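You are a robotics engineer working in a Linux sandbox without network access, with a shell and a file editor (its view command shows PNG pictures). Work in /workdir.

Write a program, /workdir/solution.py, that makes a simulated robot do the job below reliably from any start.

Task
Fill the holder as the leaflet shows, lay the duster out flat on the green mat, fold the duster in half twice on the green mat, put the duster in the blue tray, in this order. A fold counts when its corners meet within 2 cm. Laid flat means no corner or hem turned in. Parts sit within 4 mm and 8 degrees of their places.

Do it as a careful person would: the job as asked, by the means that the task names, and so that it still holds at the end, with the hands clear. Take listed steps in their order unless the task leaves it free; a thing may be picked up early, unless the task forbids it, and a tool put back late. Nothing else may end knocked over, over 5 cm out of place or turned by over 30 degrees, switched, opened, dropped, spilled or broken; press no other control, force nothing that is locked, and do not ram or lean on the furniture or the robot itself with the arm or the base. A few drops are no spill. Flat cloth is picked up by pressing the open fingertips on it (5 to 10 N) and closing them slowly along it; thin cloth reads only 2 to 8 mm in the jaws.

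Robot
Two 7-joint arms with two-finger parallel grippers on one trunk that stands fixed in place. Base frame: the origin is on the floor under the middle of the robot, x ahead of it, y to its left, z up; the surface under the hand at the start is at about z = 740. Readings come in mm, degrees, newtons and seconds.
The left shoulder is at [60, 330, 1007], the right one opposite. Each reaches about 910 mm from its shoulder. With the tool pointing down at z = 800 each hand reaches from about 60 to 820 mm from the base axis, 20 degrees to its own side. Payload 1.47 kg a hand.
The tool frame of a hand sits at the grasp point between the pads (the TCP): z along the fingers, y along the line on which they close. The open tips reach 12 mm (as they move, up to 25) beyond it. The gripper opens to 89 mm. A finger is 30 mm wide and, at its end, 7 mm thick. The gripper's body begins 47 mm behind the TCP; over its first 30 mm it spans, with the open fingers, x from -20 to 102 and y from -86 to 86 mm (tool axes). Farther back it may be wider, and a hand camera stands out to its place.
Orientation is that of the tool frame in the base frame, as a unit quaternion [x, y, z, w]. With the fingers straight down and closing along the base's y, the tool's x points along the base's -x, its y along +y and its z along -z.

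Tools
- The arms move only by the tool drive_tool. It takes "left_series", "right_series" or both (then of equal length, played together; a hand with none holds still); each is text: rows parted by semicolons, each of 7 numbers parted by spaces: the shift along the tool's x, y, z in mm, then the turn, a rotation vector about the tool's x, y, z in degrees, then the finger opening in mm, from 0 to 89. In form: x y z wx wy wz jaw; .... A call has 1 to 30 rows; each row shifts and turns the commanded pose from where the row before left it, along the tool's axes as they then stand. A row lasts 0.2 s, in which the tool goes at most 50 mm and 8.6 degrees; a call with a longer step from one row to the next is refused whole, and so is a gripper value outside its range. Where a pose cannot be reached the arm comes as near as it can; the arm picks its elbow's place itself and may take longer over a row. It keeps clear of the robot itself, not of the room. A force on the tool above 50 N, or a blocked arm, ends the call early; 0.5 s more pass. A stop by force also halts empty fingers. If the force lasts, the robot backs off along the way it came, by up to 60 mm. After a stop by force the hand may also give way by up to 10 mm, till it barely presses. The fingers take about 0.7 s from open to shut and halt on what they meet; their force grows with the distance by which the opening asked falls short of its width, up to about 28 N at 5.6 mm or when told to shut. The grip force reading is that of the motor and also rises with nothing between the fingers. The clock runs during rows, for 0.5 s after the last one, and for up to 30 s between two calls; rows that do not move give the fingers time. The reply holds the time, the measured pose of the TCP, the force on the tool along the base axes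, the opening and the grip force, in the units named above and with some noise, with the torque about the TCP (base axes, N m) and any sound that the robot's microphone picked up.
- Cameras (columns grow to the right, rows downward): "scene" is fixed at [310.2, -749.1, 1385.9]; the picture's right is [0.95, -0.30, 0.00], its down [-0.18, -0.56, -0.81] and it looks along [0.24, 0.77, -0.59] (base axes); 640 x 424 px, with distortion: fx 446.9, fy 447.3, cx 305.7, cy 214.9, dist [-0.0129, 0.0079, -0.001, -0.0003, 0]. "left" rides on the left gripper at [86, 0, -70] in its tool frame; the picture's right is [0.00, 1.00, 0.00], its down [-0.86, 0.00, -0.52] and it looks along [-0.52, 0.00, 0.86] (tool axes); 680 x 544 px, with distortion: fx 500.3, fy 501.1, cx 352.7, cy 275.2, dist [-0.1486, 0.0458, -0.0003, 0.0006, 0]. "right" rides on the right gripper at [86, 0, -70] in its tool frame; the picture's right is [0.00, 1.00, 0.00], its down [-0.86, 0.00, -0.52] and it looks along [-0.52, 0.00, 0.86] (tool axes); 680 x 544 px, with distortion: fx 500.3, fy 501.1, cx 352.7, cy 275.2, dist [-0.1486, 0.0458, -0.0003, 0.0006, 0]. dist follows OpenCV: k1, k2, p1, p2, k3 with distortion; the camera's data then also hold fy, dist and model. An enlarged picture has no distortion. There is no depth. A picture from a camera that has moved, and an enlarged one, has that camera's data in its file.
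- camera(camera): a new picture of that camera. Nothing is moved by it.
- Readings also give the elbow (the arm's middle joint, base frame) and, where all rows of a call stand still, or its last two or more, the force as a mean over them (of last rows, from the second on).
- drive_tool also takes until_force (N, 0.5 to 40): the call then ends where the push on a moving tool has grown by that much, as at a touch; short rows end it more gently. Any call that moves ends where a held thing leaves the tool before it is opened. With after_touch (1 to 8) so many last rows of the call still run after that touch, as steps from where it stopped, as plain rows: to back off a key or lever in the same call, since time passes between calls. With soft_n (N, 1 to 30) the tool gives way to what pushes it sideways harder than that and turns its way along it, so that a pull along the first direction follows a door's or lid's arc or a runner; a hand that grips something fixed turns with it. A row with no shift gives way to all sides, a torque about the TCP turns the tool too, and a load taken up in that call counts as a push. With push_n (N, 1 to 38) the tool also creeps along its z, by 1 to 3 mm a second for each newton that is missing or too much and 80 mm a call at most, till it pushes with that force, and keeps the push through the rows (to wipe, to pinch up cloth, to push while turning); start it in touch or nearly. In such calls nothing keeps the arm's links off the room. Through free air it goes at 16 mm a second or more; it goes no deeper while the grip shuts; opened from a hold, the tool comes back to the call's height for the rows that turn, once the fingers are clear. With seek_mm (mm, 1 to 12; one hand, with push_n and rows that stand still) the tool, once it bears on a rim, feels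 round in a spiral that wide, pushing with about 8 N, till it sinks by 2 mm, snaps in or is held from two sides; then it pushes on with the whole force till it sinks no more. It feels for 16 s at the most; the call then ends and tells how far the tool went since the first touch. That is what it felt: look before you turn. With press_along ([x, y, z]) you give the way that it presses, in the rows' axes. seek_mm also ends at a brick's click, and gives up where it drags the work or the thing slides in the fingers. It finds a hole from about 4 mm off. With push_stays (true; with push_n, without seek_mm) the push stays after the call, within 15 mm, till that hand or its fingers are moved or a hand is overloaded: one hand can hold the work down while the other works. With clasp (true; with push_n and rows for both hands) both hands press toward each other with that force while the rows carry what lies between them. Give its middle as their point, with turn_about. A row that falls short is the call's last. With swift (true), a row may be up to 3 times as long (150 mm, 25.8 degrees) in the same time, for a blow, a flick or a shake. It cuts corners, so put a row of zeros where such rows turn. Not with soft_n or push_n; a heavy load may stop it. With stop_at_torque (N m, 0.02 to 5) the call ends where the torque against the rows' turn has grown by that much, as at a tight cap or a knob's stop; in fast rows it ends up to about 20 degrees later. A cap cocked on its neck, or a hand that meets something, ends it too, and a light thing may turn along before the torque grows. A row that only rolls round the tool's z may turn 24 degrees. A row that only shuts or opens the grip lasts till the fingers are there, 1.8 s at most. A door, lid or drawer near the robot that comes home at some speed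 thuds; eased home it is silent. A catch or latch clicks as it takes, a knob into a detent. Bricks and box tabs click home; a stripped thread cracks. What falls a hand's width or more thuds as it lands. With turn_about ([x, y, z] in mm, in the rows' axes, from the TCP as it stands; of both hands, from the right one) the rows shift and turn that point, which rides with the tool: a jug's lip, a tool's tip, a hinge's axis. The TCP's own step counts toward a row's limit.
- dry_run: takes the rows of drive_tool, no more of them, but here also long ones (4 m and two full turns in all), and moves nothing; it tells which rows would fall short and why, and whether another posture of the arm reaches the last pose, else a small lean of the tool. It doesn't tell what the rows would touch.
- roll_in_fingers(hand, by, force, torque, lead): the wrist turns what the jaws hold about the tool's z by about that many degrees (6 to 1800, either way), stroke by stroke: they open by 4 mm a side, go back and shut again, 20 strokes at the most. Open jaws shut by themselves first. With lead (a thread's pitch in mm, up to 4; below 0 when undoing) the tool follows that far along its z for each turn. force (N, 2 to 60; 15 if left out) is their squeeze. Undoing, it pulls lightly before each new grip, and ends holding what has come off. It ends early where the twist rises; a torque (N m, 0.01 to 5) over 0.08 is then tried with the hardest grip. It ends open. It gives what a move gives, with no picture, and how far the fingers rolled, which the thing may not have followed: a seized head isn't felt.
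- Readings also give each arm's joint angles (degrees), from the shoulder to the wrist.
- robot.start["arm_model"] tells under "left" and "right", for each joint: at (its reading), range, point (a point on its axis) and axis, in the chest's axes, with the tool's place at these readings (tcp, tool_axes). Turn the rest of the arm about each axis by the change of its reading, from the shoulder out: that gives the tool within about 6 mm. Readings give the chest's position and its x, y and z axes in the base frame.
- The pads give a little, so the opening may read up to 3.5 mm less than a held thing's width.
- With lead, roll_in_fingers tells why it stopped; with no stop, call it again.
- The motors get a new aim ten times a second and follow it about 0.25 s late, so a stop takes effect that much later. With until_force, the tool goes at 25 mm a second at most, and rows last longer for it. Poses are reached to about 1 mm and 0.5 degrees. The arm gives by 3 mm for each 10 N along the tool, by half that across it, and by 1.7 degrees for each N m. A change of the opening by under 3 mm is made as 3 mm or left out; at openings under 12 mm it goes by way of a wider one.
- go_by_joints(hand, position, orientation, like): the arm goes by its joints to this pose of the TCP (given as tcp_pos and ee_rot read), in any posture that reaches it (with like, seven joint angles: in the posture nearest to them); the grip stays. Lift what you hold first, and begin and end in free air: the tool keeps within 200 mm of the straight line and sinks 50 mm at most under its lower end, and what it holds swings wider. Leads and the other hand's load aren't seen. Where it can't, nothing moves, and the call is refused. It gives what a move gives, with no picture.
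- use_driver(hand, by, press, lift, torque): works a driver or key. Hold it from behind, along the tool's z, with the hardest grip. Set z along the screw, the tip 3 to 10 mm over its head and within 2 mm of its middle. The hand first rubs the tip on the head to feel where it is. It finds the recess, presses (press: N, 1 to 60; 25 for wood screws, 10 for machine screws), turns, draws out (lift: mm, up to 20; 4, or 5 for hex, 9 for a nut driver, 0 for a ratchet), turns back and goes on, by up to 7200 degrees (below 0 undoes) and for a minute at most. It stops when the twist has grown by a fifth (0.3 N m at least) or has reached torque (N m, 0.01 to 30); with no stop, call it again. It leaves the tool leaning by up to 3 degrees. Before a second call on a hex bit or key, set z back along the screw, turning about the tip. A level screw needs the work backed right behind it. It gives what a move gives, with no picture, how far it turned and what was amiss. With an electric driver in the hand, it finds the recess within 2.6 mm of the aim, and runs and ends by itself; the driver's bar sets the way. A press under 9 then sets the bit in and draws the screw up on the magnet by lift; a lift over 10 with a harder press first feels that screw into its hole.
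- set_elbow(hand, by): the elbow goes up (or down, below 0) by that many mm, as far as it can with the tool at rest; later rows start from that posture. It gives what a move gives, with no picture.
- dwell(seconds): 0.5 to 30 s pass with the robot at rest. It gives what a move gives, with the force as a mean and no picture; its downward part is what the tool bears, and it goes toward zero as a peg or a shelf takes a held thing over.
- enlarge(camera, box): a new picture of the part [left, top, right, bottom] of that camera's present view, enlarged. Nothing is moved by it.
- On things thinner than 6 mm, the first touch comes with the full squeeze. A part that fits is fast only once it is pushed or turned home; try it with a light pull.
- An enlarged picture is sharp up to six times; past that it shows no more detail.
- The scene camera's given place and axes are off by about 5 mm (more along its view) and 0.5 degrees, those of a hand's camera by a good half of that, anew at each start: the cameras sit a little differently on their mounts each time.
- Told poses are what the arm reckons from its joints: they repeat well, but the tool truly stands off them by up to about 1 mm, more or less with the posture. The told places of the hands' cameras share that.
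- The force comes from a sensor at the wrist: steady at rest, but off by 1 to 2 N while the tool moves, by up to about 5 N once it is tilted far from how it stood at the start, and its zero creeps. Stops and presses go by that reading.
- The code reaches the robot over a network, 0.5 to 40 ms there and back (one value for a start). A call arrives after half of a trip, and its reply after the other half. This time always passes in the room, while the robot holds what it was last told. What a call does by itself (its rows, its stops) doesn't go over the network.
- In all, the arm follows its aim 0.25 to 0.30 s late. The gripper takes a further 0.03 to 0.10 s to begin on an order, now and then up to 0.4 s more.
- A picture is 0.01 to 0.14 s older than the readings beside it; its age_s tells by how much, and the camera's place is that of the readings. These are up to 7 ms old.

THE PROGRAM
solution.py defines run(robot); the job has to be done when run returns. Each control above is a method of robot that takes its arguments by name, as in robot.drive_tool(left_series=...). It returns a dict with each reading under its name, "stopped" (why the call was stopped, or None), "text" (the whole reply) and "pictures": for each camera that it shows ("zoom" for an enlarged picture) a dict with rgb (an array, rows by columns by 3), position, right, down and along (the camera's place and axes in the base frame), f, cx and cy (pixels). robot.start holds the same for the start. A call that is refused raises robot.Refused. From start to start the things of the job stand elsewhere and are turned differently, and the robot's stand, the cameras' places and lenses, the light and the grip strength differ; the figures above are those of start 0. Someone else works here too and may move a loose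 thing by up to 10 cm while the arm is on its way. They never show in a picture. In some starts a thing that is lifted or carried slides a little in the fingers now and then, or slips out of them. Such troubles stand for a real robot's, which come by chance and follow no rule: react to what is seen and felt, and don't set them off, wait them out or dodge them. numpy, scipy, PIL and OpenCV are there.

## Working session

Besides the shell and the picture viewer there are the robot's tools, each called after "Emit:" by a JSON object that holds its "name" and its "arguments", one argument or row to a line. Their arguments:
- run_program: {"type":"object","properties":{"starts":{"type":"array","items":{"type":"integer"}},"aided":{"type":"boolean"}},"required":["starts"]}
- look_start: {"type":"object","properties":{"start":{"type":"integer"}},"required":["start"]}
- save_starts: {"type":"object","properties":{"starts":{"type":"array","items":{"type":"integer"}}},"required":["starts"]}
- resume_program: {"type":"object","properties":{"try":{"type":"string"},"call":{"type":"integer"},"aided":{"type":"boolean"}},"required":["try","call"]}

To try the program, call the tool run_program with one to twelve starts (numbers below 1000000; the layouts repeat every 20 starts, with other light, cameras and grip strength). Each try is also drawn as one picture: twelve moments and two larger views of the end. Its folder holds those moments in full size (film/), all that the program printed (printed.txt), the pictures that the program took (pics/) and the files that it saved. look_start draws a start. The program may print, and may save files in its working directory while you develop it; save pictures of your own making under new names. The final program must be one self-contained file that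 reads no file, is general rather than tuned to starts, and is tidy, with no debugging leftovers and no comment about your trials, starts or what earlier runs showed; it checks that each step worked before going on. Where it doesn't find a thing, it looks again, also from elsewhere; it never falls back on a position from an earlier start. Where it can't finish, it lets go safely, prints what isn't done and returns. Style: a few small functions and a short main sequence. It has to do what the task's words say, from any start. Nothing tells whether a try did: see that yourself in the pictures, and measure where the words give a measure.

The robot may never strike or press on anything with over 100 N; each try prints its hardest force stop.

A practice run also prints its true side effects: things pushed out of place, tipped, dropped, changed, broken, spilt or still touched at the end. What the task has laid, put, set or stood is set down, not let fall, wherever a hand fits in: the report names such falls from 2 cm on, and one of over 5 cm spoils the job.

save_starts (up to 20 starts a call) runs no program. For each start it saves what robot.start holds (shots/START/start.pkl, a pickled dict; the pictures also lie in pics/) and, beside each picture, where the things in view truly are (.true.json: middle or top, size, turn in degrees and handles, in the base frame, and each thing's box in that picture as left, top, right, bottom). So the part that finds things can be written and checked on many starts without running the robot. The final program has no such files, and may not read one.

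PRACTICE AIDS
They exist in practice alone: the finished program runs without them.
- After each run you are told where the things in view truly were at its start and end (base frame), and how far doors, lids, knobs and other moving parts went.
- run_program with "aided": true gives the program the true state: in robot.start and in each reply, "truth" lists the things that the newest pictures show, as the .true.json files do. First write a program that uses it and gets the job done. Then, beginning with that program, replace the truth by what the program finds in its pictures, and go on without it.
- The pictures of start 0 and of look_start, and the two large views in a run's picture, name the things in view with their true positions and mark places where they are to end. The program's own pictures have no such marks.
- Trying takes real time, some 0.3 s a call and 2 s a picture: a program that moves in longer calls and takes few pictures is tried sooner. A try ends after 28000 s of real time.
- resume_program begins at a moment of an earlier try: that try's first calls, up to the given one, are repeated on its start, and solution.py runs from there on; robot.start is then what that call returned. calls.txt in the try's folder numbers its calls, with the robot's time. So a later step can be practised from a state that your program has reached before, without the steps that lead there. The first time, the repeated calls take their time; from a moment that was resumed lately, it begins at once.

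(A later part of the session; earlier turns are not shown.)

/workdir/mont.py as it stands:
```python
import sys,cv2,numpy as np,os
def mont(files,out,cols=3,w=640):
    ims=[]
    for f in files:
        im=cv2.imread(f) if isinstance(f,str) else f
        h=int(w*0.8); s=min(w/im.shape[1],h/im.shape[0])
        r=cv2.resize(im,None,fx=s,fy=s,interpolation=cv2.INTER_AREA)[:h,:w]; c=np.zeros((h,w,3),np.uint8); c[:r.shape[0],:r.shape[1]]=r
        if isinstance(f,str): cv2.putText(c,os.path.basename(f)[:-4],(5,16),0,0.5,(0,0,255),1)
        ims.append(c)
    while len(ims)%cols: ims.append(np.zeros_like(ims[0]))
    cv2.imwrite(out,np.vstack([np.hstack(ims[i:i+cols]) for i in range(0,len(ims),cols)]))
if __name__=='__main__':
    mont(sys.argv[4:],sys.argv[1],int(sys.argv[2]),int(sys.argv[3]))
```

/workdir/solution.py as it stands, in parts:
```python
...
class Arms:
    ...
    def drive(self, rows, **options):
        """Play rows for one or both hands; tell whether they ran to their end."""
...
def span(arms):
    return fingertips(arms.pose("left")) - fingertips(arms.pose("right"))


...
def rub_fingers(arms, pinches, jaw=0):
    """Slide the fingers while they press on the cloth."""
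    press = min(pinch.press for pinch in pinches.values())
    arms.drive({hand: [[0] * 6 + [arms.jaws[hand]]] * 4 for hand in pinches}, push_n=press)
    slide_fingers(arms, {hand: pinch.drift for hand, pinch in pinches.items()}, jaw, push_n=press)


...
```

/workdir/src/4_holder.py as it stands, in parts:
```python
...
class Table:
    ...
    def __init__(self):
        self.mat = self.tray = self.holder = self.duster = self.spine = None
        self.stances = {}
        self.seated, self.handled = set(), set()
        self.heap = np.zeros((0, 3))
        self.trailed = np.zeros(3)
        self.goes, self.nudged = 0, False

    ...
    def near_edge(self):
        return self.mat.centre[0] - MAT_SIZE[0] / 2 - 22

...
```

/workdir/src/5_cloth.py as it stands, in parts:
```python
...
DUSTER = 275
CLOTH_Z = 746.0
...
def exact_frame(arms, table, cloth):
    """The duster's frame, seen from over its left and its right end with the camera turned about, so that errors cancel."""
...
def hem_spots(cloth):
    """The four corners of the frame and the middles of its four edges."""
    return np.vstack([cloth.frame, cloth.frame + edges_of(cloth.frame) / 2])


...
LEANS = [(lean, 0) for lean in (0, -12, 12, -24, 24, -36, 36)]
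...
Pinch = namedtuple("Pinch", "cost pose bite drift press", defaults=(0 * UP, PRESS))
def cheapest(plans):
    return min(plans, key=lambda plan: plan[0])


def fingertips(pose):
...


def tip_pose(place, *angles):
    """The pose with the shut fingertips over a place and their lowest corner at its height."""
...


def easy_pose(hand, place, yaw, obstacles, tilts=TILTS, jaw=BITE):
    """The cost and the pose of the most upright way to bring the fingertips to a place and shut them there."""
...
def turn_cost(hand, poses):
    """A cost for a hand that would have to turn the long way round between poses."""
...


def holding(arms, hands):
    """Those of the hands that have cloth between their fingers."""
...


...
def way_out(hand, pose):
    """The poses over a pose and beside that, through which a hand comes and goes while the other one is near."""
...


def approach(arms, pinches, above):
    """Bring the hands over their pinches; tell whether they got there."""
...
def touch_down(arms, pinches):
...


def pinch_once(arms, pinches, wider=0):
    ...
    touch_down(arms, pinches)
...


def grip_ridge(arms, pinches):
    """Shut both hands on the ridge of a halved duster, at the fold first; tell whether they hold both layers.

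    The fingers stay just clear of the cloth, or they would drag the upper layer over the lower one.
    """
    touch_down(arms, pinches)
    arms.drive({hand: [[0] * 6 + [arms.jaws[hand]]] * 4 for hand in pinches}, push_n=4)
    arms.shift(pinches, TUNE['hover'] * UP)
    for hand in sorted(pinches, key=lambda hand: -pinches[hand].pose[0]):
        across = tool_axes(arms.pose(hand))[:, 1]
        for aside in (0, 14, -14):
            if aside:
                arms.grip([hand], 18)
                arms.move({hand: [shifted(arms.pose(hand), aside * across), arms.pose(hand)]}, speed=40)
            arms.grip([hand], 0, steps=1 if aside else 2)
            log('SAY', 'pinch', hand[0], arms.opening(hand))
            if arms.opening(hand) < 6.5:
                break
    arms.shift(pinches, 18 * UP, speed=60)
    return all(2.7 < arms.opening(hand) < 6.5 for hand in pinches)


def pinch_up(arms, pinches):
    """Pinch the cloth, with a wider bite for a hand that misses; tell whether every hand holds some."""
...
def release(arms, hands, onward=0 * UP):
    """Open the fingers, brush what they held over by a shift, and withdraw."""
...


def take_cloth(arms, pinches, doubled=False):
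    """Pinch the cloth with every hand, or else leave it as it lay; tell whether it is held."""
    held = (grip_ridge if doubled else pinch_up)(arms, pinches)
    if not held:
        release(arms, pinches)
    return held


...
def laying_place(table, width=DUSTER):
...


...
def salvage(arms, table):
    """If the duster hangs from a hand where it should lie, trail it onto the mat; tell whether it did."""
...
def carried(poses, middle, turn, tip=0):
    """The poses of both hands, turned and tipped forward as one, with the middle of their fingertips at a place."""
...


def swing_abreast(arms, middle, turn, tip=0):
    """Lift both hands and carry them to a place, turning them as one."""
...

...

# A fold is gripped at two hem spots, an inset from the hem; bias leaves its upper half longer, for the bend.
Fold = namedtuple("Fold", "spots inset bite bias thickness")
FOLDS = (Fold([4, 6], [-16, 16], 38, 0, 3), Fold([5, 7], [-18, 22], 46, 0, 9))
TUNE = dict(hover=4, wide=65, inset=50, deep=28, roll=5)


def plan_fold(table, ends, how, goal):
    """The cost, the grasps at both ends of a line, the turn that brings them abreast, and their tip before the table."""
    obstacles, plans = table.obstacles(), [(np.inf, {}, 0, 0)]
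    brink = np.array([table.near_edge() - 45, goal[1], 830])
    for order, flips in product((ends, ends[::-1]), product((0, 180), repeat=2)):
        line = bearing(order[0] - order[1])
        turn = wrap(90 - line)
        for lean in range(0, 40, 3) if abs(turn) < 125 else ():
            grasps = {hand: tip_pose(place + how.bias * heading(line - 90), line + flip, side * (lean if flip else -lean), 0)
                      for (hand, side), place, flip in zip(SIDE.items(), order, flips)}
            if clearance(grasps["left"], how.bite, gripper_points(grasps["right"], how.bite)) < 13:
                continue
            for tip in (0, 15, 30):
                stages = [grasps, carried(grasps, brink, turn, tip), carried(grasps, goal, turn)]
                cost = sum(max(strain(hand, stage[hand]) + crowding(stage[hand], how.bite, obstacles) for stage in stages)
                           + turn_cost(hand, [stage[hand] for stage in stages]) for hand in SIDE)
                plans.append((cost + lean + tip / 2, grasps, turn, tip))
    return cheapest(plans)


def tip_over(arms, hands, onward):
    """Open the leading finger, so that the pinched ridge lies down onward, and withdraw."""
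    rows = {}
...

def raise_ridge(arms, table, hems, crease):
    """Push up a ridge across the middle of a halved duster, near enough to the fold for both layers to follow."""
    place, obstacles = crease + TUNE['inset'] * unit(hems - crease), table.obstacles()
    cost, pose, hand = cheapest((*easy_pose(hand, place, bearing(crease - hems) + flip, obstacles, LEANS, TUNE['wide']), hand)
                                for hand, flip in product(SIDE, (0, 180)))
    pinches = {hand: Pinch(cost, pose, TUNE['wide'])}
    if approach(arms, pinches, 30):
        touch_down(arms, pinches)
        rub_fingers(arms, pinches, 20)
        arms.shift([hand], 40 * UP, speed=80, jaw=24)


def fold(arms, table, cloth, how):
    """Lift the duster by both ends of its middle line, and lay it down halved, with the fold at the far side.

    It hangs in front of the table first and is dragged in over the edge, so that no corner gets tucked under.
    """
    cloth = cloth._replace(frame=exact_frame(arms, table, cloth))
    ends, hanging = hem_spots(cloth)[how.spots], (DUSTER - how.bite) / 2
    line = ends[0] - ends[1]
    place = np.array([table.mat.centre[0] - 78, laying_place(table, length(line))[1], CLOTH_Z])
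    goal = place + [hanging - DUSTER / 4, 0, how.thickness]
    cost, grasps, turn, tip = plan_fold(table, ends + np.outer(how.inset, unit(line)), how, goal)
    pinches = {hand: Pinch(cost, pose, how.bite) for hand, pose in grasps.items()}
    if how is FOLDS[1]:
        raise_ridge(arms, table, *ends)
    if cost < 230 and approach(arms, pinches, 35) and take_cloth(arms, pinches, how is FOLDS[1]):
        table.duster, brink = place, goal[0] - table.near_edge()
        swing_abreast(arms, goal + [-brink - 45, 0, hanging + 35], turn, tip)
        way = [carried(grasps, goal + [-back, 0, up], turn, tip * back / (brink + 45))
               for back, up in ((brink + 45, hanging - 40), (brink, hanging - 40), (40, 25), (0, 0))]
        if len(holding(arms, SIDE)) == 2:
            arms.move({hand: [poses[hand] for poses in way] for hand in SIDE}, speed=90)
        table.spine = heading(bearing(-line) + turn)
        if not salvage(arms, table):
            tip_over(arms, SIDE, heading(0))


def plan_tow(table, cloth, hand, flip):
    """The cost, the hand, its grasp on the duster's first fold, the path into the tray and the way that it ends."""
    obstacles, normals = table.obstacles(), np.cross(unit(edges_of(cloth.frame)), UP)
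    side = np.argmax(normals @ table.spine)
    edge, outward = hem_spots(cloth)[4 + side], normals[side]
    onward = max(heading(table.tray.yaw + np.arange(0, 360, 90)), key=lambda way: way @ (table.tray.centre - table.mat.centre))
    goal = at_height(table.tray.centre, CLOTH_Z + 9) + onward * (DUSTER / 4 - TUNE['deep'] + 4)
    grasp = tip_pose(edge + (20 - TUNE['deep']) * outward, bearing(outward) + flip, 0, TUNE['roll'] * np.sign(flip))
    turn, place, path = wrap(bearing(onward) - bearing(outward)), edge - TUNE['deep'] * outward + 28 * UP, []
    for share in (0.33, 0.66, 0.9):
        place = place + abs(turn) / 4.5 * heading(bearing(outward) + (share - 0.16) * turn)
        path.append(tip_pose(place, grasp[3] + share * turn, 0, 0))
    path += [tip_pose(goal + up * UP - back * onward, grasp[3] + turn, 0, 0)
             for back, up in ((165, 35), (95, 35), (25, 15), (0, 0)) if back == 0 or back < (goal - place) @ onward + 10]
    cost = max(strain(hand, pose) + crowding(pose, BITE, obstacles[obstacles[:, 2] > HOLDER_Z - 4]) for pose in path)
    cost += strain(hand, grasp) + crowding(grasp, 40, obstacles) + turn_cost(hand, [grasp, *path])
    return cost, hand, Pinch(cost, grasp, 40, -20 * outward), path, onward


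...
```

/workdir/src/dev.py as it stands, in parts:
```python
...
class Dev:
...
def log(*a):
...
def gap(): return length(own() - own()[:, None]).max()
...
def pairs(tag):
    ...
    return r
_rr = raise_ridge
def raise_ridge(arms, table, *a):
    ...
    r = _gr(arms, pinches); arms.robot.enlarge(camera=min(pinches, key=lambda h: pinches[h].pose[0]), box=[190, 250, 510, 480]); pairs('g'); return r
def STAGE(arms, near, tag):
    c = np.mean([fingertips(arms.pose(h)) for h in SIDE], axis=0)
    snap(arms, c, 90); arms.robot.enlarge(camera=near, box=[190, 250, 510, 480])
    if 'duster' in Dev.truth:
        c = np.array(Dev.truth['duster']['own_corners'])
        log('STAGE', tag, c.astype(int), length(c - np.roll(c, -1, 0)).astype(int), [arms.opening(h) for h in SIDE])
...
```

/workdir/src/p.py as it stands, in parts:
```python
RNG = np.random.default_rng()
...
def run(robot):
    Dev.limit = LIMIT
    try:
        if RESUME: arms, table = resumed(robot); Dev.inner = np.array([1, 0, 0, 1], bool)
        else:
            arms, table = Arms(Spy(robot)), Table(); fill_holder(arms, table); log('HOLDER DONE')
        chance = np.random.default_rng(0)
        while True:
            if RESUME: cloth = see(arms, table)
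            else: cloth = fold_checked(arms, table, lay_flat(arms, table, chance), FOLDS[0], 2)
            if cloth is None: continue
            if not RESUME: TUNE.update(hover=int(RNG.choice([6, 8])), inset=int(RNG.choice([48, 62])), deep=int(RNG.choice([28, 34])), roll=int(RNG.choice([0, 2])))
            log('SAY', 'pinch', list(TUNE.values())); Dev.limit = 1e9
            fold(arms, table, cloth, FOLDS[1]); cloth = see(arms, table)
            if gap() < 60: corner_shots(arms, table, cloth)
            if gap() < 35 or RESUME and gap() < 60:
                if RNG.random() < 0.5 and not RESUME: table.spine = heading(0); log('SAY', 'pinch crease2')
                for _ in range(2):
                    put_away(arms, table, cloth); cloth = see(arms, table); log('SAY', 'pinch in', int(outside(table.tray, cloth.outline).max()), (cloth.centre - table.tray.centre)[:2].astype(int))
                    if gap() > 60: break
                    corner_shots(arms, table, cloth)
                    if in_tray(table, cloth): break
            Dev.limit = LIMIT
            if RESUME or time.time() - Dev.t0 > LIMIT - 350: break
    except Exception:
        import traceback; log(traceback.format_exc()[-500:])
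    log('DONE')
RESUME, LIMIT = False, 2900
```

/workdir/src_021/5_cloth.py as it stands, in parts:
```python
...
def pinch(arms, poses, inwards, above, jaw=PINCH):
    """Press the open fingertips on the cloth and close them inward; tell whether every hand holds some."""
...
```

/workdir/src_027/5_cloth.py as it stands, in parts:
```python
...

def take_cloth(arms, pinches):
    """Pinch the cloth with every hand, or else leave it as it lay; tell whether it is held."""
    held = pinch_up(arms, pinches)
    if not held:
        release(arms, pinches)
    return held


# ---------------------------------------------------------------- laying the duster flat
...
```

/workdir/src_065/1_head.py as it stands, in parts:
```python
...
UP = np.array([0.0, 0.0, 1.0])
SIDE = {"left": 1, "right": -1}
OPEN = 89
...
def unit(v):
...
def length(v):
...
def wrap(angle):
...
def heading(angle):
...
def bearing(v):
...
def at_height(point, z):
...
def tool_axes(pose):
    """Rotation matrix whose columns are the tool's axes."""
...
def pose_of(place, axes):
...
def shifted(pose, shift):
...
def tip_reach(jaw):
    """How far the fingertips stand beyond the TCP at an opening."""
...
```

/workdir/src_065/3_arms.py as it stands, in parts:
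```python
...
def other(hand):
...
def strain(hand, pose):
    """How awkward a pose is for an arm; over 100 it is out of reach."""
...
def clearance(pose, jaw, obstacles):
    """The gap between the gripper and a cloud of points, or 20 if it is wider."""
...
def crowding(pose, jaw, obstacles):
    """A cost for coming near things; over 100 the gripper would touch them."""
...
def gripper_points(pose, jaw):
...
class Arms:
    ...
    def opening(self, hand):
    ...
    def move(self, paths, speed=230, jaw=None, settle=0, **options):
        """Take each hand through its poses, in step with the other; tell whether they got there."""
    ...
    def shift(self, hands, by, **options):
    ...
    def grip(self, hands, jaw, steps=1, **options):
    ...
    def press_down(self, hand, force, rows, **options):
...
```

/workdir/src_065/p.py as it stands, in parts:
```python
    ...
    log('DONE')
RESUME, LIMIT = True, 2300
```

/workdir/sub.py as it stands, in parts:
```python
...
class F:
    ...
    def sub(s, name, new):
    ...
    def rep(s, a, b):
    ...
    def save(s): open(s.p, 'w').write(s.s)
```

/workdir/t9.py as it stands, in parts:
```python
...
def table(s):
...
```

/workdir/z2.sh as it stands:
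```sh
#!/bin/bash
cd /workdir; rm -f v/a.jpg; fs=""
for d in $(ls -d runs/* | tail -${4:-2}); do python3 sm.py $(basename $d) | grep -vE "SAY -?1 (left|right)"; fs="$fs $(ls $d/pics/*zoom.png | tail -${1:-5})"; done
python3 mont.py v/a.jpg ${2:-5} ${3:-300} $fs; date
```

```bash
cd /workdir; cp -r src src_069; python3 - <<'E'
from sub import F
f=F('5_cloth.py')
f.sub('grip_ridge','')
f.sub('take_cloth','''
def take_cloth(arms, pinches):
    """Pinch the cloth with every hand, or else leave it as it lay; tell whether it is held."""
    held = pinch_up(arms, pinches)
    if not held:
        release(arms, pinches)
    return held
''')
f.rep('''# A fold is gripped at two hem spots, an inset from the hem; bias leaves its upper half longer, for the bend.
Fold = namedtuple("Fold", "spots inset bite bias thickness")
FOLDS = (Fold([4, 6], [-16, 16], 38, 0, 3), Fold([5, 7], [-18, 22], 46, 0, 9))
TUNE = dict(hover=4, wide=65, inset=50, deep=28, roll=5)
''','''# A fold is gripped at two hem spots, each an inset from the hem.
Fold = namedtuple("Fold", "spots insets bite thickness")
FOLDS = (Fold([4, 6], [16, 16], 38, 3), Fold([5, 7], [-6, 14], 38, 9))
TUNE = dict(slide=15, press=2.5, at=45)
''')
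f.sub('plan_fold','''
def plan_fold(table, ends, how, goal):
    """The cost, the grasps at both ends of a line, the turn that brings them abreast, and their tip before the table.

    The hand at the first end stands upright, and the other one leans away from it as far as it must.
    """
    obstacles, plans = table.obstacles(), [(np.inf, {}, 0, 0)]
    brink, line = np.array([table.near_edge() - 45, goal[1], 830]), bearing(ends[0] - ends[1])
    for first, flip, counterflip in product(SIDE, (0, 180), (0, 180)):
        turn = wrap(90 * SIDE[first] - line)
        for lean in range(0, 40, 3) if abs(turn) < 125 else ():
            grasps = {first: tip_pose(ends[0], line + flip, 0, 0),
                      other(first): tip_pose(ends[1], line + counterflip, -lean if counterflip else lean, 0)}
            if clearance(grasps["left"], how.bite, gripper_points(grasps["right"], how.bite)) < 13:
                continue
            for tip in (0, 15, 30):
                stages = [grasps, carried(grasps, brink, turn, tip), carried(grasps, goal, turn)]
                cost = sum(max(strain(hand, stage[hand]) + crowding(stage[hand], how.bite, obstacles) for stage in stages)
                           + turn_cost(hand, [stage[hand] for stage in stages]) for hand in SIDE)
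                plans.append((cost + lean + tip / 2, grasps, turn, tip))
    return cheapest(plans)
''')
f.sub('raise_ridge','''
def bare_lower_hem(arms, table, hems, crease):
    """Slide the upper layer of a halved duster a little toward the fold, so that the lower hem can be pinched alone."""
    onward, obstacles = unit(crease - hems), table.obstacles()
    cost, pose, hand = cheapest((*easy_pose(hand, hems + TUNE['at'] * onward, bearing(onward) + flip, obstacles, LEANS, OPEN), hand)
                                for hand, flip in product(SIDE, (0, 180)))
    pinches = {hand: Pinch(cost, pose, OPEN)}
    if approach(arms, pinches, 40):
        touch_down(arms, {hand: pinches[hand]._replace(pose=shifted(pose, -8 * UP))})
        arms.press_down(hand, TUNE['press'], 3)
        arms.shift([hand], TUNE['slide'] * onward, speed=20, push_n=TUNE['press'])
        arms.shift([hand], 40 * UP, speed=80)
''')
f.sub('fold','''
def fold(arms, table, cloth, how):
    """Lift the duster by both ends of its middle line, and lay it down halved, with the fold at the far side.

    It hangs in front of the table first and is dragged in over the edge, so that no corner gets tucked under.
    """
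    if how is FOLDS[1]:
        bare_lower_hem(arms, table, *hem_spots(cloth)[how.spots])
    cloth = cloth._replace(frame=exact_frame(arms, table, cloth))
    ends, hanging = hem_spots(cloth)[how.spots], (DUSTER - how.bite) / 2
    line = ends[0] - ends[1]
    place = np.array([table.mat.centre[0] - 78, laying_place(table, length(line))[1], CLOTH_Z])
    goal = place + [hanging - DUSTER / 4, 0, how.thickness]
    cost, grasps, turn, tip = plan_fold(table, ends + np.outer(np.multiply(how.insets, [-1, 1]), unit(line)), how, goal)
    pinches = {hand: Pinch(cost, pose, how.bite) for hand, pose in grasps.items()}
    if cost < 230 and approach(arms, pinches, 35) and take_cloth(arms, pinches):
        table.duster, brink = place, goal[0] - table.near_edge()
        swing_abreast(arms, goal + [-brink - 45, 0, hanging + 35], turn, tip)
        way = [carried(grasps, goal + [-back, 0, up], turn, tip * back / (brink + 45))
               for back, up in ((brink + 45, hanging - 40), (brink, hanging - 40), (40, 25), (0, 0))]
        if len(holding(arms, SIDE)) == 2:
            arms.move({hand: [poses[hand] for poses in way] for hand in SIDE}, speed=90)
        table.crossing = fingertips(arms.pose(list(grasps)[1]))
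        if not salvage(arms, table):
            tip_over(arms, SIDE, heading(0))
''')
old=open('src/old_5_corner_tow.txt').read()
f.s=f.s[:f.s.index('def plan_tow')]+old[old.index('def plan_tow'):]; f.save()
F('4_holder.py').rep('self.spine','self.crossing')
d=F('dev.py')
i,j=d.s.index('_rr = raise_ridge'),d.s.index('def STAGE')
d.s=d.s[:i]+'''_bl = bare_lower_hem
def bare_lower_hem(arms, table, *a):
    _bl(arms, table, *a); Dev.second = True; Dev.ends = a
_tc = take_cloth
def take_cloth(arms, pinches):
    near = min(pinches, key=lambda h: pinches[h].pose[0])
    if getattr(Dev, 'second', 0): arms.robot.enlarge(camera=near, box=[190, 200, 510, 430])
    r = _tc(arms, pinches)
    if getattr(Dev, 'second', 0):
        arms.robot.enlarge(camera=near, box=[190, 250, 510, 480]); pairs('g%.1f,%.1f' % (arms.opening(near), arms.opening(other(near)))); Dev.second = False
    return r
'''+d.s[j:]; d.save()
p=F('p.py')
i,j=p.s.index("            if not RESUME: TUNE.update"),p.s.index("            log('SAY', 'pinch', list")
p.s=p.s[:i]+p.s[j:]
p.s=p.s.replace("                if RNG.random() < 0.5 and not RESUME: table.spine = heading(0); log('SAY', 'pinch crease2')\n","").replace('RESUME, LIMIT = False','RESUME, LIMIT = True').replace("if gap() < 35 or RESUME and gap() < 60","if gap() < 35 and TOW")+'TOW = False\n'; p.save()
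E
./build.sh p
```

```text
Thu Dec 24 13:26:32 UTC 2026
```

Emit:
{"name": "resume_program", "arguments": {
  "try": "044_start123",
  "call": 190,
  "aided": true
}}

```text
start 123: the program ran to its end; ended at 450 s after 29 calls; force stops 0; side effects: none; picture: runs/070_start123/film.png
truly, at the start (base frame, mm): wooden holder middle [716.0, -7.0, 753.0], turned -84.0 degrees; spray bottle middle [468.0, 69.0, 799.0], turned -14.0 degrees; glue stick middle [553.0, -24.0, 786.0], turned -6.0 degrees; grease pot middle [505.0, -101.0, 766.0], turned -39.0 degrees; oil bottle middle [363.0, 134.0, 790.0], turned -144.0 degrees; nozzle tube middle [641.0, 97.0, 774.0], turned -147.0 degrees; duster middle [498.0, 218.0, 758.0], its own corners [[581.0, 281.0, 741.0], [567.0, 190.0, 757.0], [416.0, 181.0, 742.0], [417.0, 275.0, 745.0]], 25% lying open; green mat top [497.0, -48.0, 742.0], turned -90.0 degrees; blue tray top [574.0, -269.0, 745.0], turned -175.0 degrees; blue tray middle [574.0, -269.0, 752.0], turned -175.0 degrees
truly, at the end (base frame, mm): wooden holder middle [717.0, -7.0, 753.0], turned -84.0 degrees; spray bottle middle [707.0, 85.0, 806.0], turned 35.0 degrees; glue stick middle [712.0, 40.0, 793.0], turned -36.0 degrees; grease pot middle [716.0, -10.0, 773.0], turned -59.0 degrees; oil bottle middle [722.0, -64.0, 798.0], turned -154.0 degrees; duster middle [403.0, 18.0, 748.0], its own corners [[307.0, 20.0, 738.0], [352.0, -67.0, 743.0], [346.0, -57.0, 743.0], [304.0, 44.0, 739.0]], 33% lying open; green mat top [497.0, -48.0, 742.0], turned -90.0 degrees; blue tray top [574.0, -269.0, 745.0], turned -175.0 degrees
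```

```bash
cd /workdir; ./z2.sh 6 3 450 1; grep -E "SAY|SEEN|EXACT|Error" $(ls -d runs/* | tail -1)/log.txt | cut -c1-220
```

```text
== 070_start123 pokes 0 seats 0 ups 0 stops 0 notes 0; end 119s
50 P(15 2.50 45) Ps [-4,1] [10,-3] 267 Pg1.9,2.9 [5,-1] [15,-8] 259 (2.4 1.9) 127>fold_second 32 #28 p4 d[16,53,41,3] e[191,191,177,150] GAP 121 [[-3,24,1],[45,-87,5],[39,-77,5]]
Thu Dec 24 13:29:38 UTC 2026
   5 396.9 #4 SEEN p1 area 0.50 flaws [129,129,128,128,-2,133,-4,133] dents [2,7,4,3] edges [138,282,139,276] frame [[484,123],[346,126],[348,-156],[487,-153]]
   5 396.9 #4 SAY pinch (15 2.50 45)
  30 416.2 #13 EXACT [[494.1,123.6],[357.5,122.1],[360.9,-155.5],[497.2,-155.5]] [[359,118,743],[356,108,746],[361,-153,754],[360,-149,743]]
  31 416.2 #13 SAY pinch s [-4,1] [10,-3] 267
  62 431.9 #21 SAY pinch g1.9,2.9 [5,-1] [15,-8] 259
 118 449.5 #28 SEEN p4 area 0.32 flaws [117,76,90,117,103,87,103,87] dents [16,53,41,3] edges [191,191,177,150] frame [[492,78],[307,127],[308,-64],[484,-72]]
```

View /workdir/v/a.jpg

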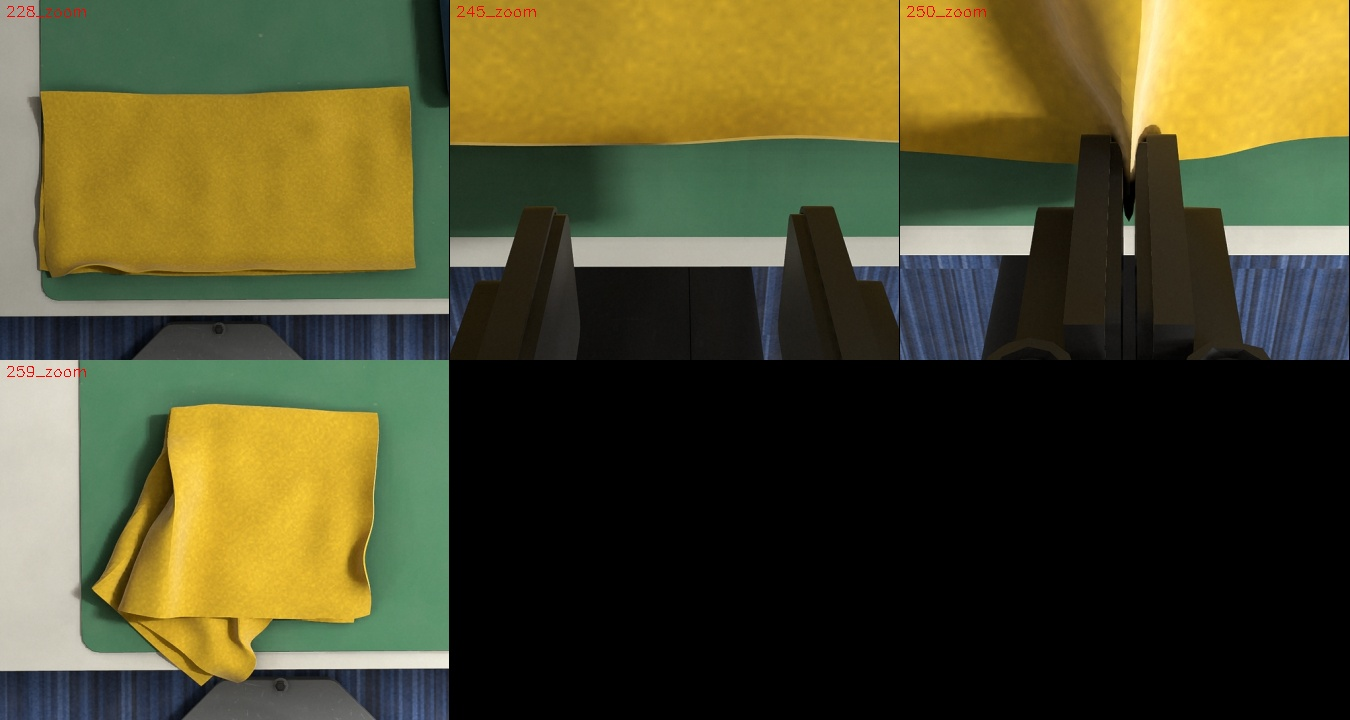

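```bash
cd /workdir; python3 - <<'E'
from sub import F
f=F('5_cloth.py')
f.rep("TUNE = dict(slide=15, press=2.5, at=45)","TUNE = dict(bite=30, press=3, at=50, lean=38)")
f.sub('bare_lower_hem','''
def leaned(pose, lean):
    """A pose tipped about its fingertips, by the length and toward the way of a level vector."""
    axes = Rotation.from_rotvec(np.cross(UP, lean), degrees=True).as_matrix() @ tool_axes(pose)
    return pose_of(fingertips(pose) - axes[:, 2] * tip_reach(0), axes)


def take_halved(arms, table, pinches):
    """Pinch a halved duster by its lower hem and by its fold; tell whether it is held.

    One hand holds the upper layer back meanwhile: pinched together, the layers would slip on each other.
    """
    (near, hem), (far, crease) = pinches.items()
    start, end = (at_height(fingertips(pinch.pose), CLOTH_Z) for pinch in (hem, crease))
    onward, obstacles = unit(end - start), table.obstacles()
    poses = [tip_pose(start + TUNE['at'] * onward, bearing(onward) + flip, 0, 0) for flip in (-90, 90)]
    pose = min(poses, key=lambda pose: strain(far, leaned(pose, TUNE['lean'] * onward)) + turn_cost(far, [pose, crease.pose]))
    pleat = {far: Pinch(0, pose, TUNE['bite'], onward * TUNE['bite'] / 2, TUNE['press'])}
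    if not approach(arms, pleat, 30) or not take_cloth(arms, pleat):
        return False
    STEP(arms, 'pleat', far)
    arms.move({far: shifted(leaned(arms.pose(far), TUNE['lean'] * onward), -10 * UP)})
    arms.move({near: [*way_out(near, hem.pose)[::-1], shifted(hem.pose, 20 * UP)]}, jaw=hem.bite)
    STEP(arms, 'over', near)
    pinch_once(arms, {near: hem})
    STEP(arms, 'hem', near)
    arms.grip([far], 26)
    over = shifted(crease.pose, 35 * UP)
    arms.move({far: [shifted(arms.pose(far), 60 * UP + 60 * onward), shifted(over, 40 * UP + 30 * onward), over]}, jaw=crease.bite)
    STEP(arms, 'free', near)
    pinch_once(arms, {far: crease})
    STEP(arms, 'both', near)
    return True
''')
f.rep('''    if how is FOLDS[1]:
        bare_lower_hem(arms, table, *hem_spots(cloth)[how.spots])
''','')
f.rep("if cost < 230 and approach(arms, pinches, 35) and take_cloth(arms, pinches):","if cost < 230 and (take_halved(arms, table, pinches) if how is FOLDS[1] else approach(arms, pinches, 35) and take_cloth(arms, pinches)):")
d=F('dev.py')
i,j=d.s.index('_bl = bare_lower_hem'),d.s.index('def STAGE')
d.s=d.s[:i]+'''def STEP(arms, tag, hand):
    arms.robot.enlarge(camera=hand, box=[130, 160, 570, 480]); pairs('%s%.1f,%.1f' % (tag, arms.opening(hand), arms.opening(other(hand))))
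'''+d.s[j:]; d.save()
E
./build.sh p
```

```text
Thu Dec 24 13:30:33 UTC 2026
```

Emit:
{"name": "resume_program", "arguments": {
  "try": "044_start123",
  "call": 190,
  "aided": true
}}

```text
start 123: the program ran to its end; ended at 496 s after 52 calls; force stops 0; side effects: duster is still touched; picture: runs/071_start123/film.png
truly, at the start (base frame, mm): wooden holder middle [716.0, -7.0, 753.0], turned -84.0 degrees; spray bottle middle [468.0, 69.0, 799.0], turned -14.0 degrees; glue stick middle [553.0, -24.0, 786.0], turned -6.0 degrees; grease pot middle [505.0, -101.0, 766.0], turned -39.0 degrees; oil bottle middle [363.0, 134.0, 790.0], turned -144.0 degrees; nozzle tube middle [641.0, 97.0, 774.0], turned -147.0 degrees; duster middle [498.0, 218.0, 758.0], its own corners [[581.0, 281.0, 741.0], [567.0, 190.0, 757.0], [416.0, 181.0, 742.0], [417.0, 275.0, 745.0]], 25% lying open; green mat top [497.0, -48.0, 742.0], turned -90.0 degrees; blue tray top [574.0, -269.0, 745.0], turned -175.0 degrees; blue tray middle [574.0, -269.0, 752.0], turned -175.0 degrees
truly, at the end (base frame, mm): wooden holder middle [717.0, -7.0, 753.0], turned -84.0 degrees; spray bottle middle [707.0, 85.0, 806.0], turned 35.0 degrees; glue stick middle [712.0, 40.0, 793.0], turned -36.0 degrees; grease pot middle [716.0, -10.0, 773.0], turned -59.0 degrees; oil bottle middle [722.0, -64.0, 798.0], turned -154.0 degrees; nozzle tube middle [728.0, -103.0, 781.0], turned -86.0 degrees; duster middle [-55.0, 195.0, 761.0], its own corners [[-7.0, 233.0, 741.0], [-104.0, 295.0, 741.0], [-5.0, 200.0, 743.0], [-5.0, 228.0, 741.0]], 25% lying open; green mat top [497.0, -48.0, 742.0], turned -90.0 degrees; blue tray top [574.0, -269.0, 745.0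], turned -175.0 degrees; blue tray middle [574.0, -269.0, 752.0], turned -175.0 degrees
```

```bash
cd /workdir; ./z2.sh 8 4 400 1; grep -E "guard|Error|STOP|NOTE" $(ls -d runs/* | tail -1)/log.txt | cut -c1-220
```

```text
== 071_start123 pokes 0 seats 0 ups 0 stops 0 notes 0; end 281s
50 P(30 3 50 38) Ps [-4,2] [10,-6] 274 Ppleat3.5,88.8 [0,-5] [15,-2] 231 Pover88.8,3.5 [-2,-3] [15,-1] 227 Phem0.0,3.5 [-2,-3] [15,-1] 227 Pfree0.0,37.6 [2,3] [17,1] 248 Pboth0.0,4.8 [3,3] [17,-3] 261 !NOTE left : the arm would meet the robot's body; short by 1.0 mm and 8.0 degrees (0.0)!NOTE left : joint 3, 7 at its end (1 is at the shoulder); short by 11.0 mm and 0 (2.4)!NOTE left : the arm is stretched; short by 16.0 mm and 6.0 degrees) !NOTE left : the arm is stretched; short by 12.0 mm and 4.0 degrees) >fold_second !NOTE left : the arm is stretched; short by 15.0 mm and 6.0 degrees) !NOTE left : the arm is stretched; short by 45.0 mm and 5.0 degrees) !NOTE left : the arm is stretched; short by 45.0 mm and 5.0 degrees) 26 #51 p6 d[35,20,42,6] e[142,178,148,159] GAP 137 [[-97,62,0],[2,-5,0],[2,-33,2]]
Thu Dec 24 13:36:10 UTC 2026
  64 425.8 #19 NOTE guard [421.5,-15.1,773.1,89.9,-0.2,37.6] [341.6,-15.0,790.3,-180.3,0.0,0.0]
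  65 425.8 #20 NOTE guard [421.5,-15.1,773.1,89.9,-0.2,37.6] [341.6,-15.0,748.3,-180.3,0.0,0.0]
 194 463.1 #35   NOTE left : the arm would meet the robot's body; short by 1.0 mm and 8.0 degrees
 240 477.6 #41   NOTE left : joint 3, 7 at its end (1 is at the shoulder); short by 11.0 mm and 0
 258 486.9 #44   NOTE left : the arm is stretched; short by 16.0 mm and 6.0 degrees)
 266 491.2 #45   NOTE left : the arm is stretched; short by 12.0 mm and 4.0 degrees)
 270 492.9 #46   NOTE left : the arm is stretched; short by 15.0 mm and 6.0 degrees)
 273 494.1 #48   NOTE left : the arm is stretched; short by 45.0 mm and 5.0 degrees)
 277 495.4 #50   NOTE left : the arm is stretched; short by 45.0 mm and 5.0 degrees)
```

View /workdir/v/a.jpg

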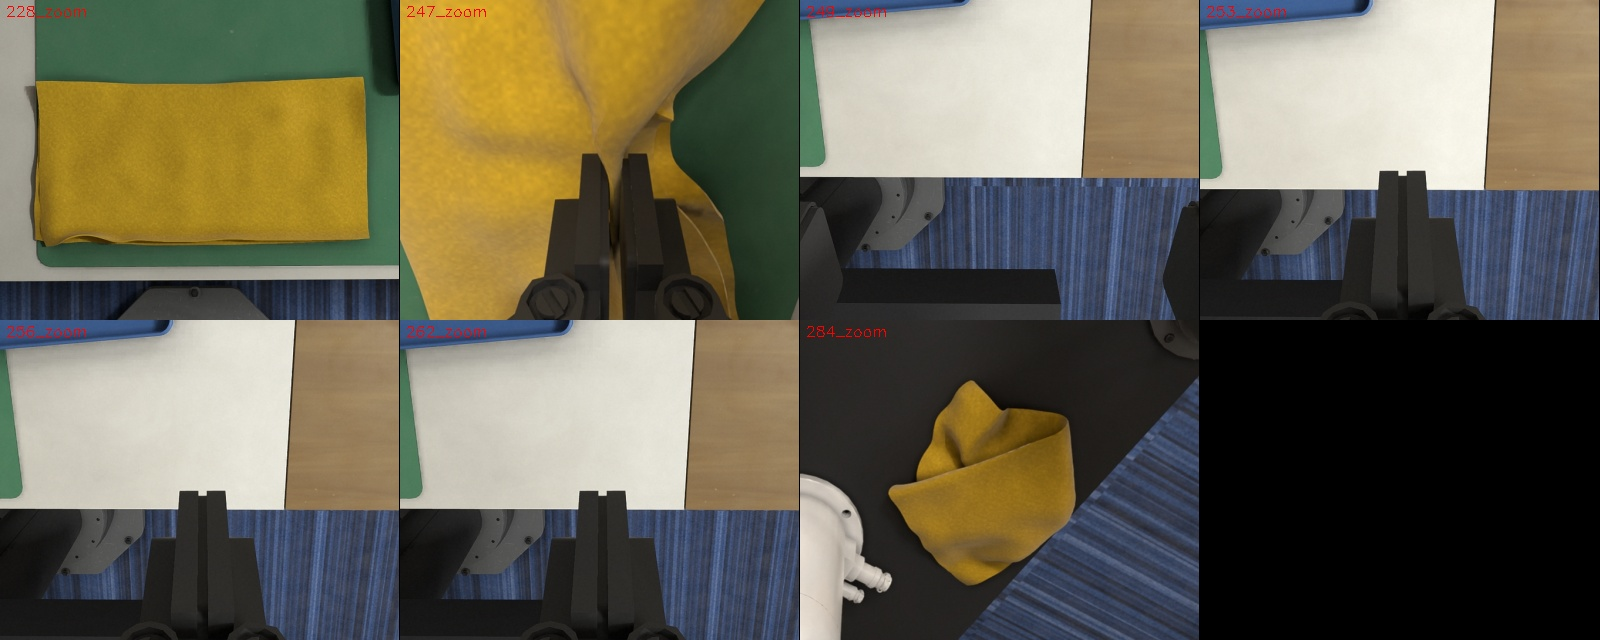

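```bash
cd /workdir; cat > src/e.py <<'E'
def raise_ridge(arms, table, place, onward, wide=65, narrow=20):
    cost, pose, hand = cheapest((*easy_pose(hand, place, bearing(onward) + flip, table.obstacles(), LEANS, wide), hand) for hand, flip in product(SIDE, (0, 180)))
    pinches = {hand: Pinch(cost, pose, wide)}
    if approach(arms, pinches, 30):
        touch_down(arms, pinches); rub_fingers(arms, pinches, narrow); arms.shift([hand], 45 * UP, speed=80, jaw=narrow + 4)
def geo(pinches):
    (near, hem), (far, crease) = pinches.items()
    start, end = (at_height(fingertips(pinch.pose), CLOTH_Z) for pinch in (hem, crease))
    return near, hem, far, crease, start, end, unit(end - start)
def E1(arms, table, pinches):
    near, hem, far, crease, start, end, onward = geo(pinches)
    raise_ridge(arms, table, end - 34 * onward, onward, 72)
    assert approach(arms, pinches, 40)
    touch_down(arms, pinches)
    arms.drive({hand: [[0] * 6 + [arms.jaws[hand]]] * 4 for hand in pinches}, push_n=4)
    arms.shift(pinches, 6 * UP); STEP(arms, 'down', near)
    arms.grip([far], 0, steps=2)
    arms.grip([near], P['jaw'], steps=6); STEP(arms, 'shut', near)
    arms.shift(pinches, 60 * UP, speed=50); STEP(arms, 'up', near)
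    arms.shift(pinches, 70 * UP, speed=50); STEP(arms, 'hang', near)
    return True
def E2(arms, table, pinches):
    near, hem, far, crease, start, end, onward = geo(pinches)
    assert approach(arms, {near: hem}, 30)
    pinch_once(arms, {near: hem}); 
    arms.shift([near], P['lift'] * UP + P['push'] * onward, speed=50); STEP(arms, 'top', near)
    arms.grip([near], 20); 
    arms.move({near: [shifted(arms.pose(near), -(P['push'] + 18) * onward), shifted(hem.pose, -18 * onward + 5 * UP)]}, speed=60)
    arms.grip([near], hem.bite); STEP(arms, 'tunnel', near)
    arms.move({near: shifted(hem.pose, 1 * UP + 3 * onward)}, speed=25); STEP(arms, 'in', near)
    rub_fingers(arms, {near: hem}); STEP(arms, 'bottom', near)
    assert arms.move({far: [*way_out(far, crease.pose)[::-1], shifted(crease.pose, 25 * UP)]}, jaw=crease.bite)
    pinch_once(arms, {far: crease}); arms.shift([near], 18 * UP); STEP(arms, 'both', near)
    return True
_sw = swing_abreast
def swing_abreast(arms, *a):
    _sw(arms, *a)
    if length(span(arms)) < 170: STEP(arms, 'swung', 'left')
def holding(arms, hands): return [h for h in hands if arms.jaws[h] < 10 and arms.opening(h) > 0.9]
E
cat > ex.sh <<'E'
#!/bin/bash
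cd /workdir; (cat src/[1-9]_*.py src/dev.py src/p.py src/e.py; echo "$1") > solution.py && python3 -c "import solution" && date
E
cat > zs.sh <<'E'
#!/bin/bash
cd /workdir; ./z2.sh ${1:-8} ${2:-4} ${3:-380} ${4:-1} | cut -c1-700; grep -E "guard|Error|STOP" $(ls -d runs/* | tail -1)/log.txt | cut -c1-220
E
chmod +x ex.sh zs.sh; ./ex.sh "take_halved = E1; P = dict(jaw=7); FOLDS = (FOLDS[0], Fold([5, 7], [20, 16], 46, 9))"
```

```text
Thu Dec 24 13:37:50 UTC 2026
```

Emit:
{"name": "resume_program", "arguments": {
  "try": "044_start123",
  "call": 190,
  "aided": true
}}

```text
start 123: the program ran to its end; ended at 485 s after 43 calls; force stops 0; side effects: none; picture: runs/072_start123/film.png
truly, at the start (base frame, mm): wooden holder middle [716.0, -7.0, 753.0], turned -84.0 degrees; spray bottle middle [468.0, 69.0, 799.0], turned -14.0 degrees; glue stick middle [553.0, -24.0, 786.0], turned -6.0 degrees; grease pot middle [505.0, -101.0, 766.0], turned -39.0 degrees; oil bottle middle [363.0, 134.0, 790.0], turned -144.0 degrees; nozzle tube middle [641.0, 97.0, 774.0], turned -147.0 degrees; duster middle [498.0, 218.0, 758.0], its own corners [[581.0, 281.0, 741.0], [567.0, 190.0, 757.0], [416.0, 181.0, 742.0], [417.0, 275.0, 745.0]], 25% lying open; green mat top [497.0, -48.0, 742.0], turned -90.0 degrees; blue tray top [574.0, -269.0, 745.0], turned -175.0 degrees; blue tray middle [574.0, -269.0, 752.0], turned -175.0 degrees
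truly, at the end (base frame, mm): wooden holder middle [717.0, -7.0, 753.0], turned -84.0 degrees; spray bottle middle [707.0, 85.0, 806.0], turned 35.0 degrees; glue stick middle [712.0, 40.0, 793.0], turned -36.0 degrees; grease pot middle [716.0, -10.0, 773.0], turned -59.0 degrees; oil bottle middle [722.0, -64.0, 798.0], turned -154.0 degrees; nozzle tube middle [728.0, -103.0, 781.0], turned -86.0 degrees; duster middle [437.0, 165.0, 753.0], its own corners [[456.0, 82.0, 743.0], [500.0, 108.0, 743.0], [417.0, 99.0, 743.0], [420.0, 82.0, 745.0]], 25% lying open; green mat top [497.0, -48.0, 742.0], turned -90.0 degrees; blue tray top [574.0, -269.0, 745.0], turned -175.0 degrees; blue tray middle [574.0, -269.0, 752.0], turned -175.0 degrees
```

```bash
cd /workdir; ./ex.sh "take_halved = E2; P = dict(lift=8, push=12)"
```

```text
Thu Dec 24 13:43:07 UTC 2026
```

Emit:
{"name": "resume_program", "arguments": {
  "try": "044_start123",
  "call": 190,
  "aided": true
}}

```text
start 123: the program ran to its end; ended at 488 s after 45 calls; force stops 0; side effects: none; picture: runs/073_start123/film.png
truly, at the start (base frame, mm): wooden holder middle [716.0, -7.0, 753.0], turned -84.0 degrees; spray bottle middle [468.0, 69.0, 799.0], turned -14.0 degrees; glue stick middle [553.0, -24.0, 786.0], turned -6.0 degrees; grease pot middle [505.0, -101.0, 766.0], turned -39.0 degrees; oil bottle middle [363.0, 134.0, 790.0], turned -144.0 degrees; nozzle tube middle [641.0, 97.0, 774.0], turned -147.0 degrees; duster middle [498.0, 218.0, 758.0], its own corners [[581.0, 281.0, 741.0], [567.0, 190.0, 757.0], [416.0, 181.0, 742.0], [417.0, 275.0, 745.0]], 25% lying open; green mat top [497.0, -48.0, 742.0], turned -90.0 degrees; blue tray top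 [574.0, -269.0, 745.0], turned -175.0 degrees; blue tray middle [574.0, -269.0, 752.0], turned -175.0 degrees
truly, at the end (base frame, mm): wooden holder middle [717.0, -7.0, 753.0], turned -84.0 degrees; spray bottle middle [707.0, 85.0, 806.0], turned 35.0 degrees; glue stick middle [712.0, 40.0, 793.0], turned -36.0 degrees; grease pot middle [716.0, -10.0, 773.0], turned -59.0 degrees; oil bottle middle [722.0, -64.0, 798.0], turned -154.0 degrees; nozzle tube middle [728.0, -103.0, 781.0], turned -86.0 degrees; duster middle [418.0, -8.0, 747.0], its own corners [[350.0, -75.0, 743.0], [370.0, -80.0, 749.0], [367.0, -78.0, 743.0], [346.0, -64.0, 743.0]], 27% lying open; green mat top [497.0, -48.0, 742.0], turned -90.0 degrees; blue tray top [574.0, -269.0, 745.0], turned -175.0 degrees; blue tray middle [574.0, -269.0, 752.0], turned -175.0 degrees
```

```bash
cd /workdir; ./zs.sh 9 5 320 2
```

```text
== 072_start123 pokes 0 seats 0 ups 0 stops 0 notes 0; end 272s
50 P(30 3 50 38) Ps [-4,2] [10,-6] 273 Pdown45.6,45.6 [-2,1] [11,-7] 235 Pshut6.7,3.5 [-1,0] [17,-10] 225 Pup6.1,3.5 [-2,1] [17,-9] 154 Phang6.1,3.5 [-14,-4] [-6,-10] 1 !NOTE left : the arm is stretched; short by 8.0 mm and 0.0 degrees) Pswung3.5,6.1 [-15,-2] [-4,-8] 1 !LOST (6.7)(3.5)>fold_second 24 #42 p5 d[26,4,30,23] e[153,150,140,152] GAP 84 [[44,26,0],[-39,17,0],[-36,0,2]]
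== 073_start123 pokes 0 seats 0 ups 0 stops 0 notes 0; end 304s
50 P(30 3 50 38) Ps [-4,2] [10,-6] 274 Ptop2.9,88.8 [15,-10] [21,-10] 261 Ptunnel37.6,88.8 [15,-11] [22,-10] 262 Pin37.6,88.8 [15,-11] [21,-9] 261 Pbottom3.5,88.8 [17,-10] [25,-6] 239 P3.20 Pboth3.5,3.2 [17,-8] [22,-5] 239 Pswung3.2,3.2 [-13,17] [3,-8] -11 (3.2 3.5) 128>fold_second 27 #39 p4 d[4,6,9,7] e[143,145,152,139] GAP 29 [[17,-3,0],[-4,11,0],[20,-5,6]]
!SAY STACK u [-21,-1,-4,-24] v [-3,-17,-6,-1] z [0,0,0,6] gap 28/29 top 22
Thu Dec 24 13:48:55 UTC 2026
```

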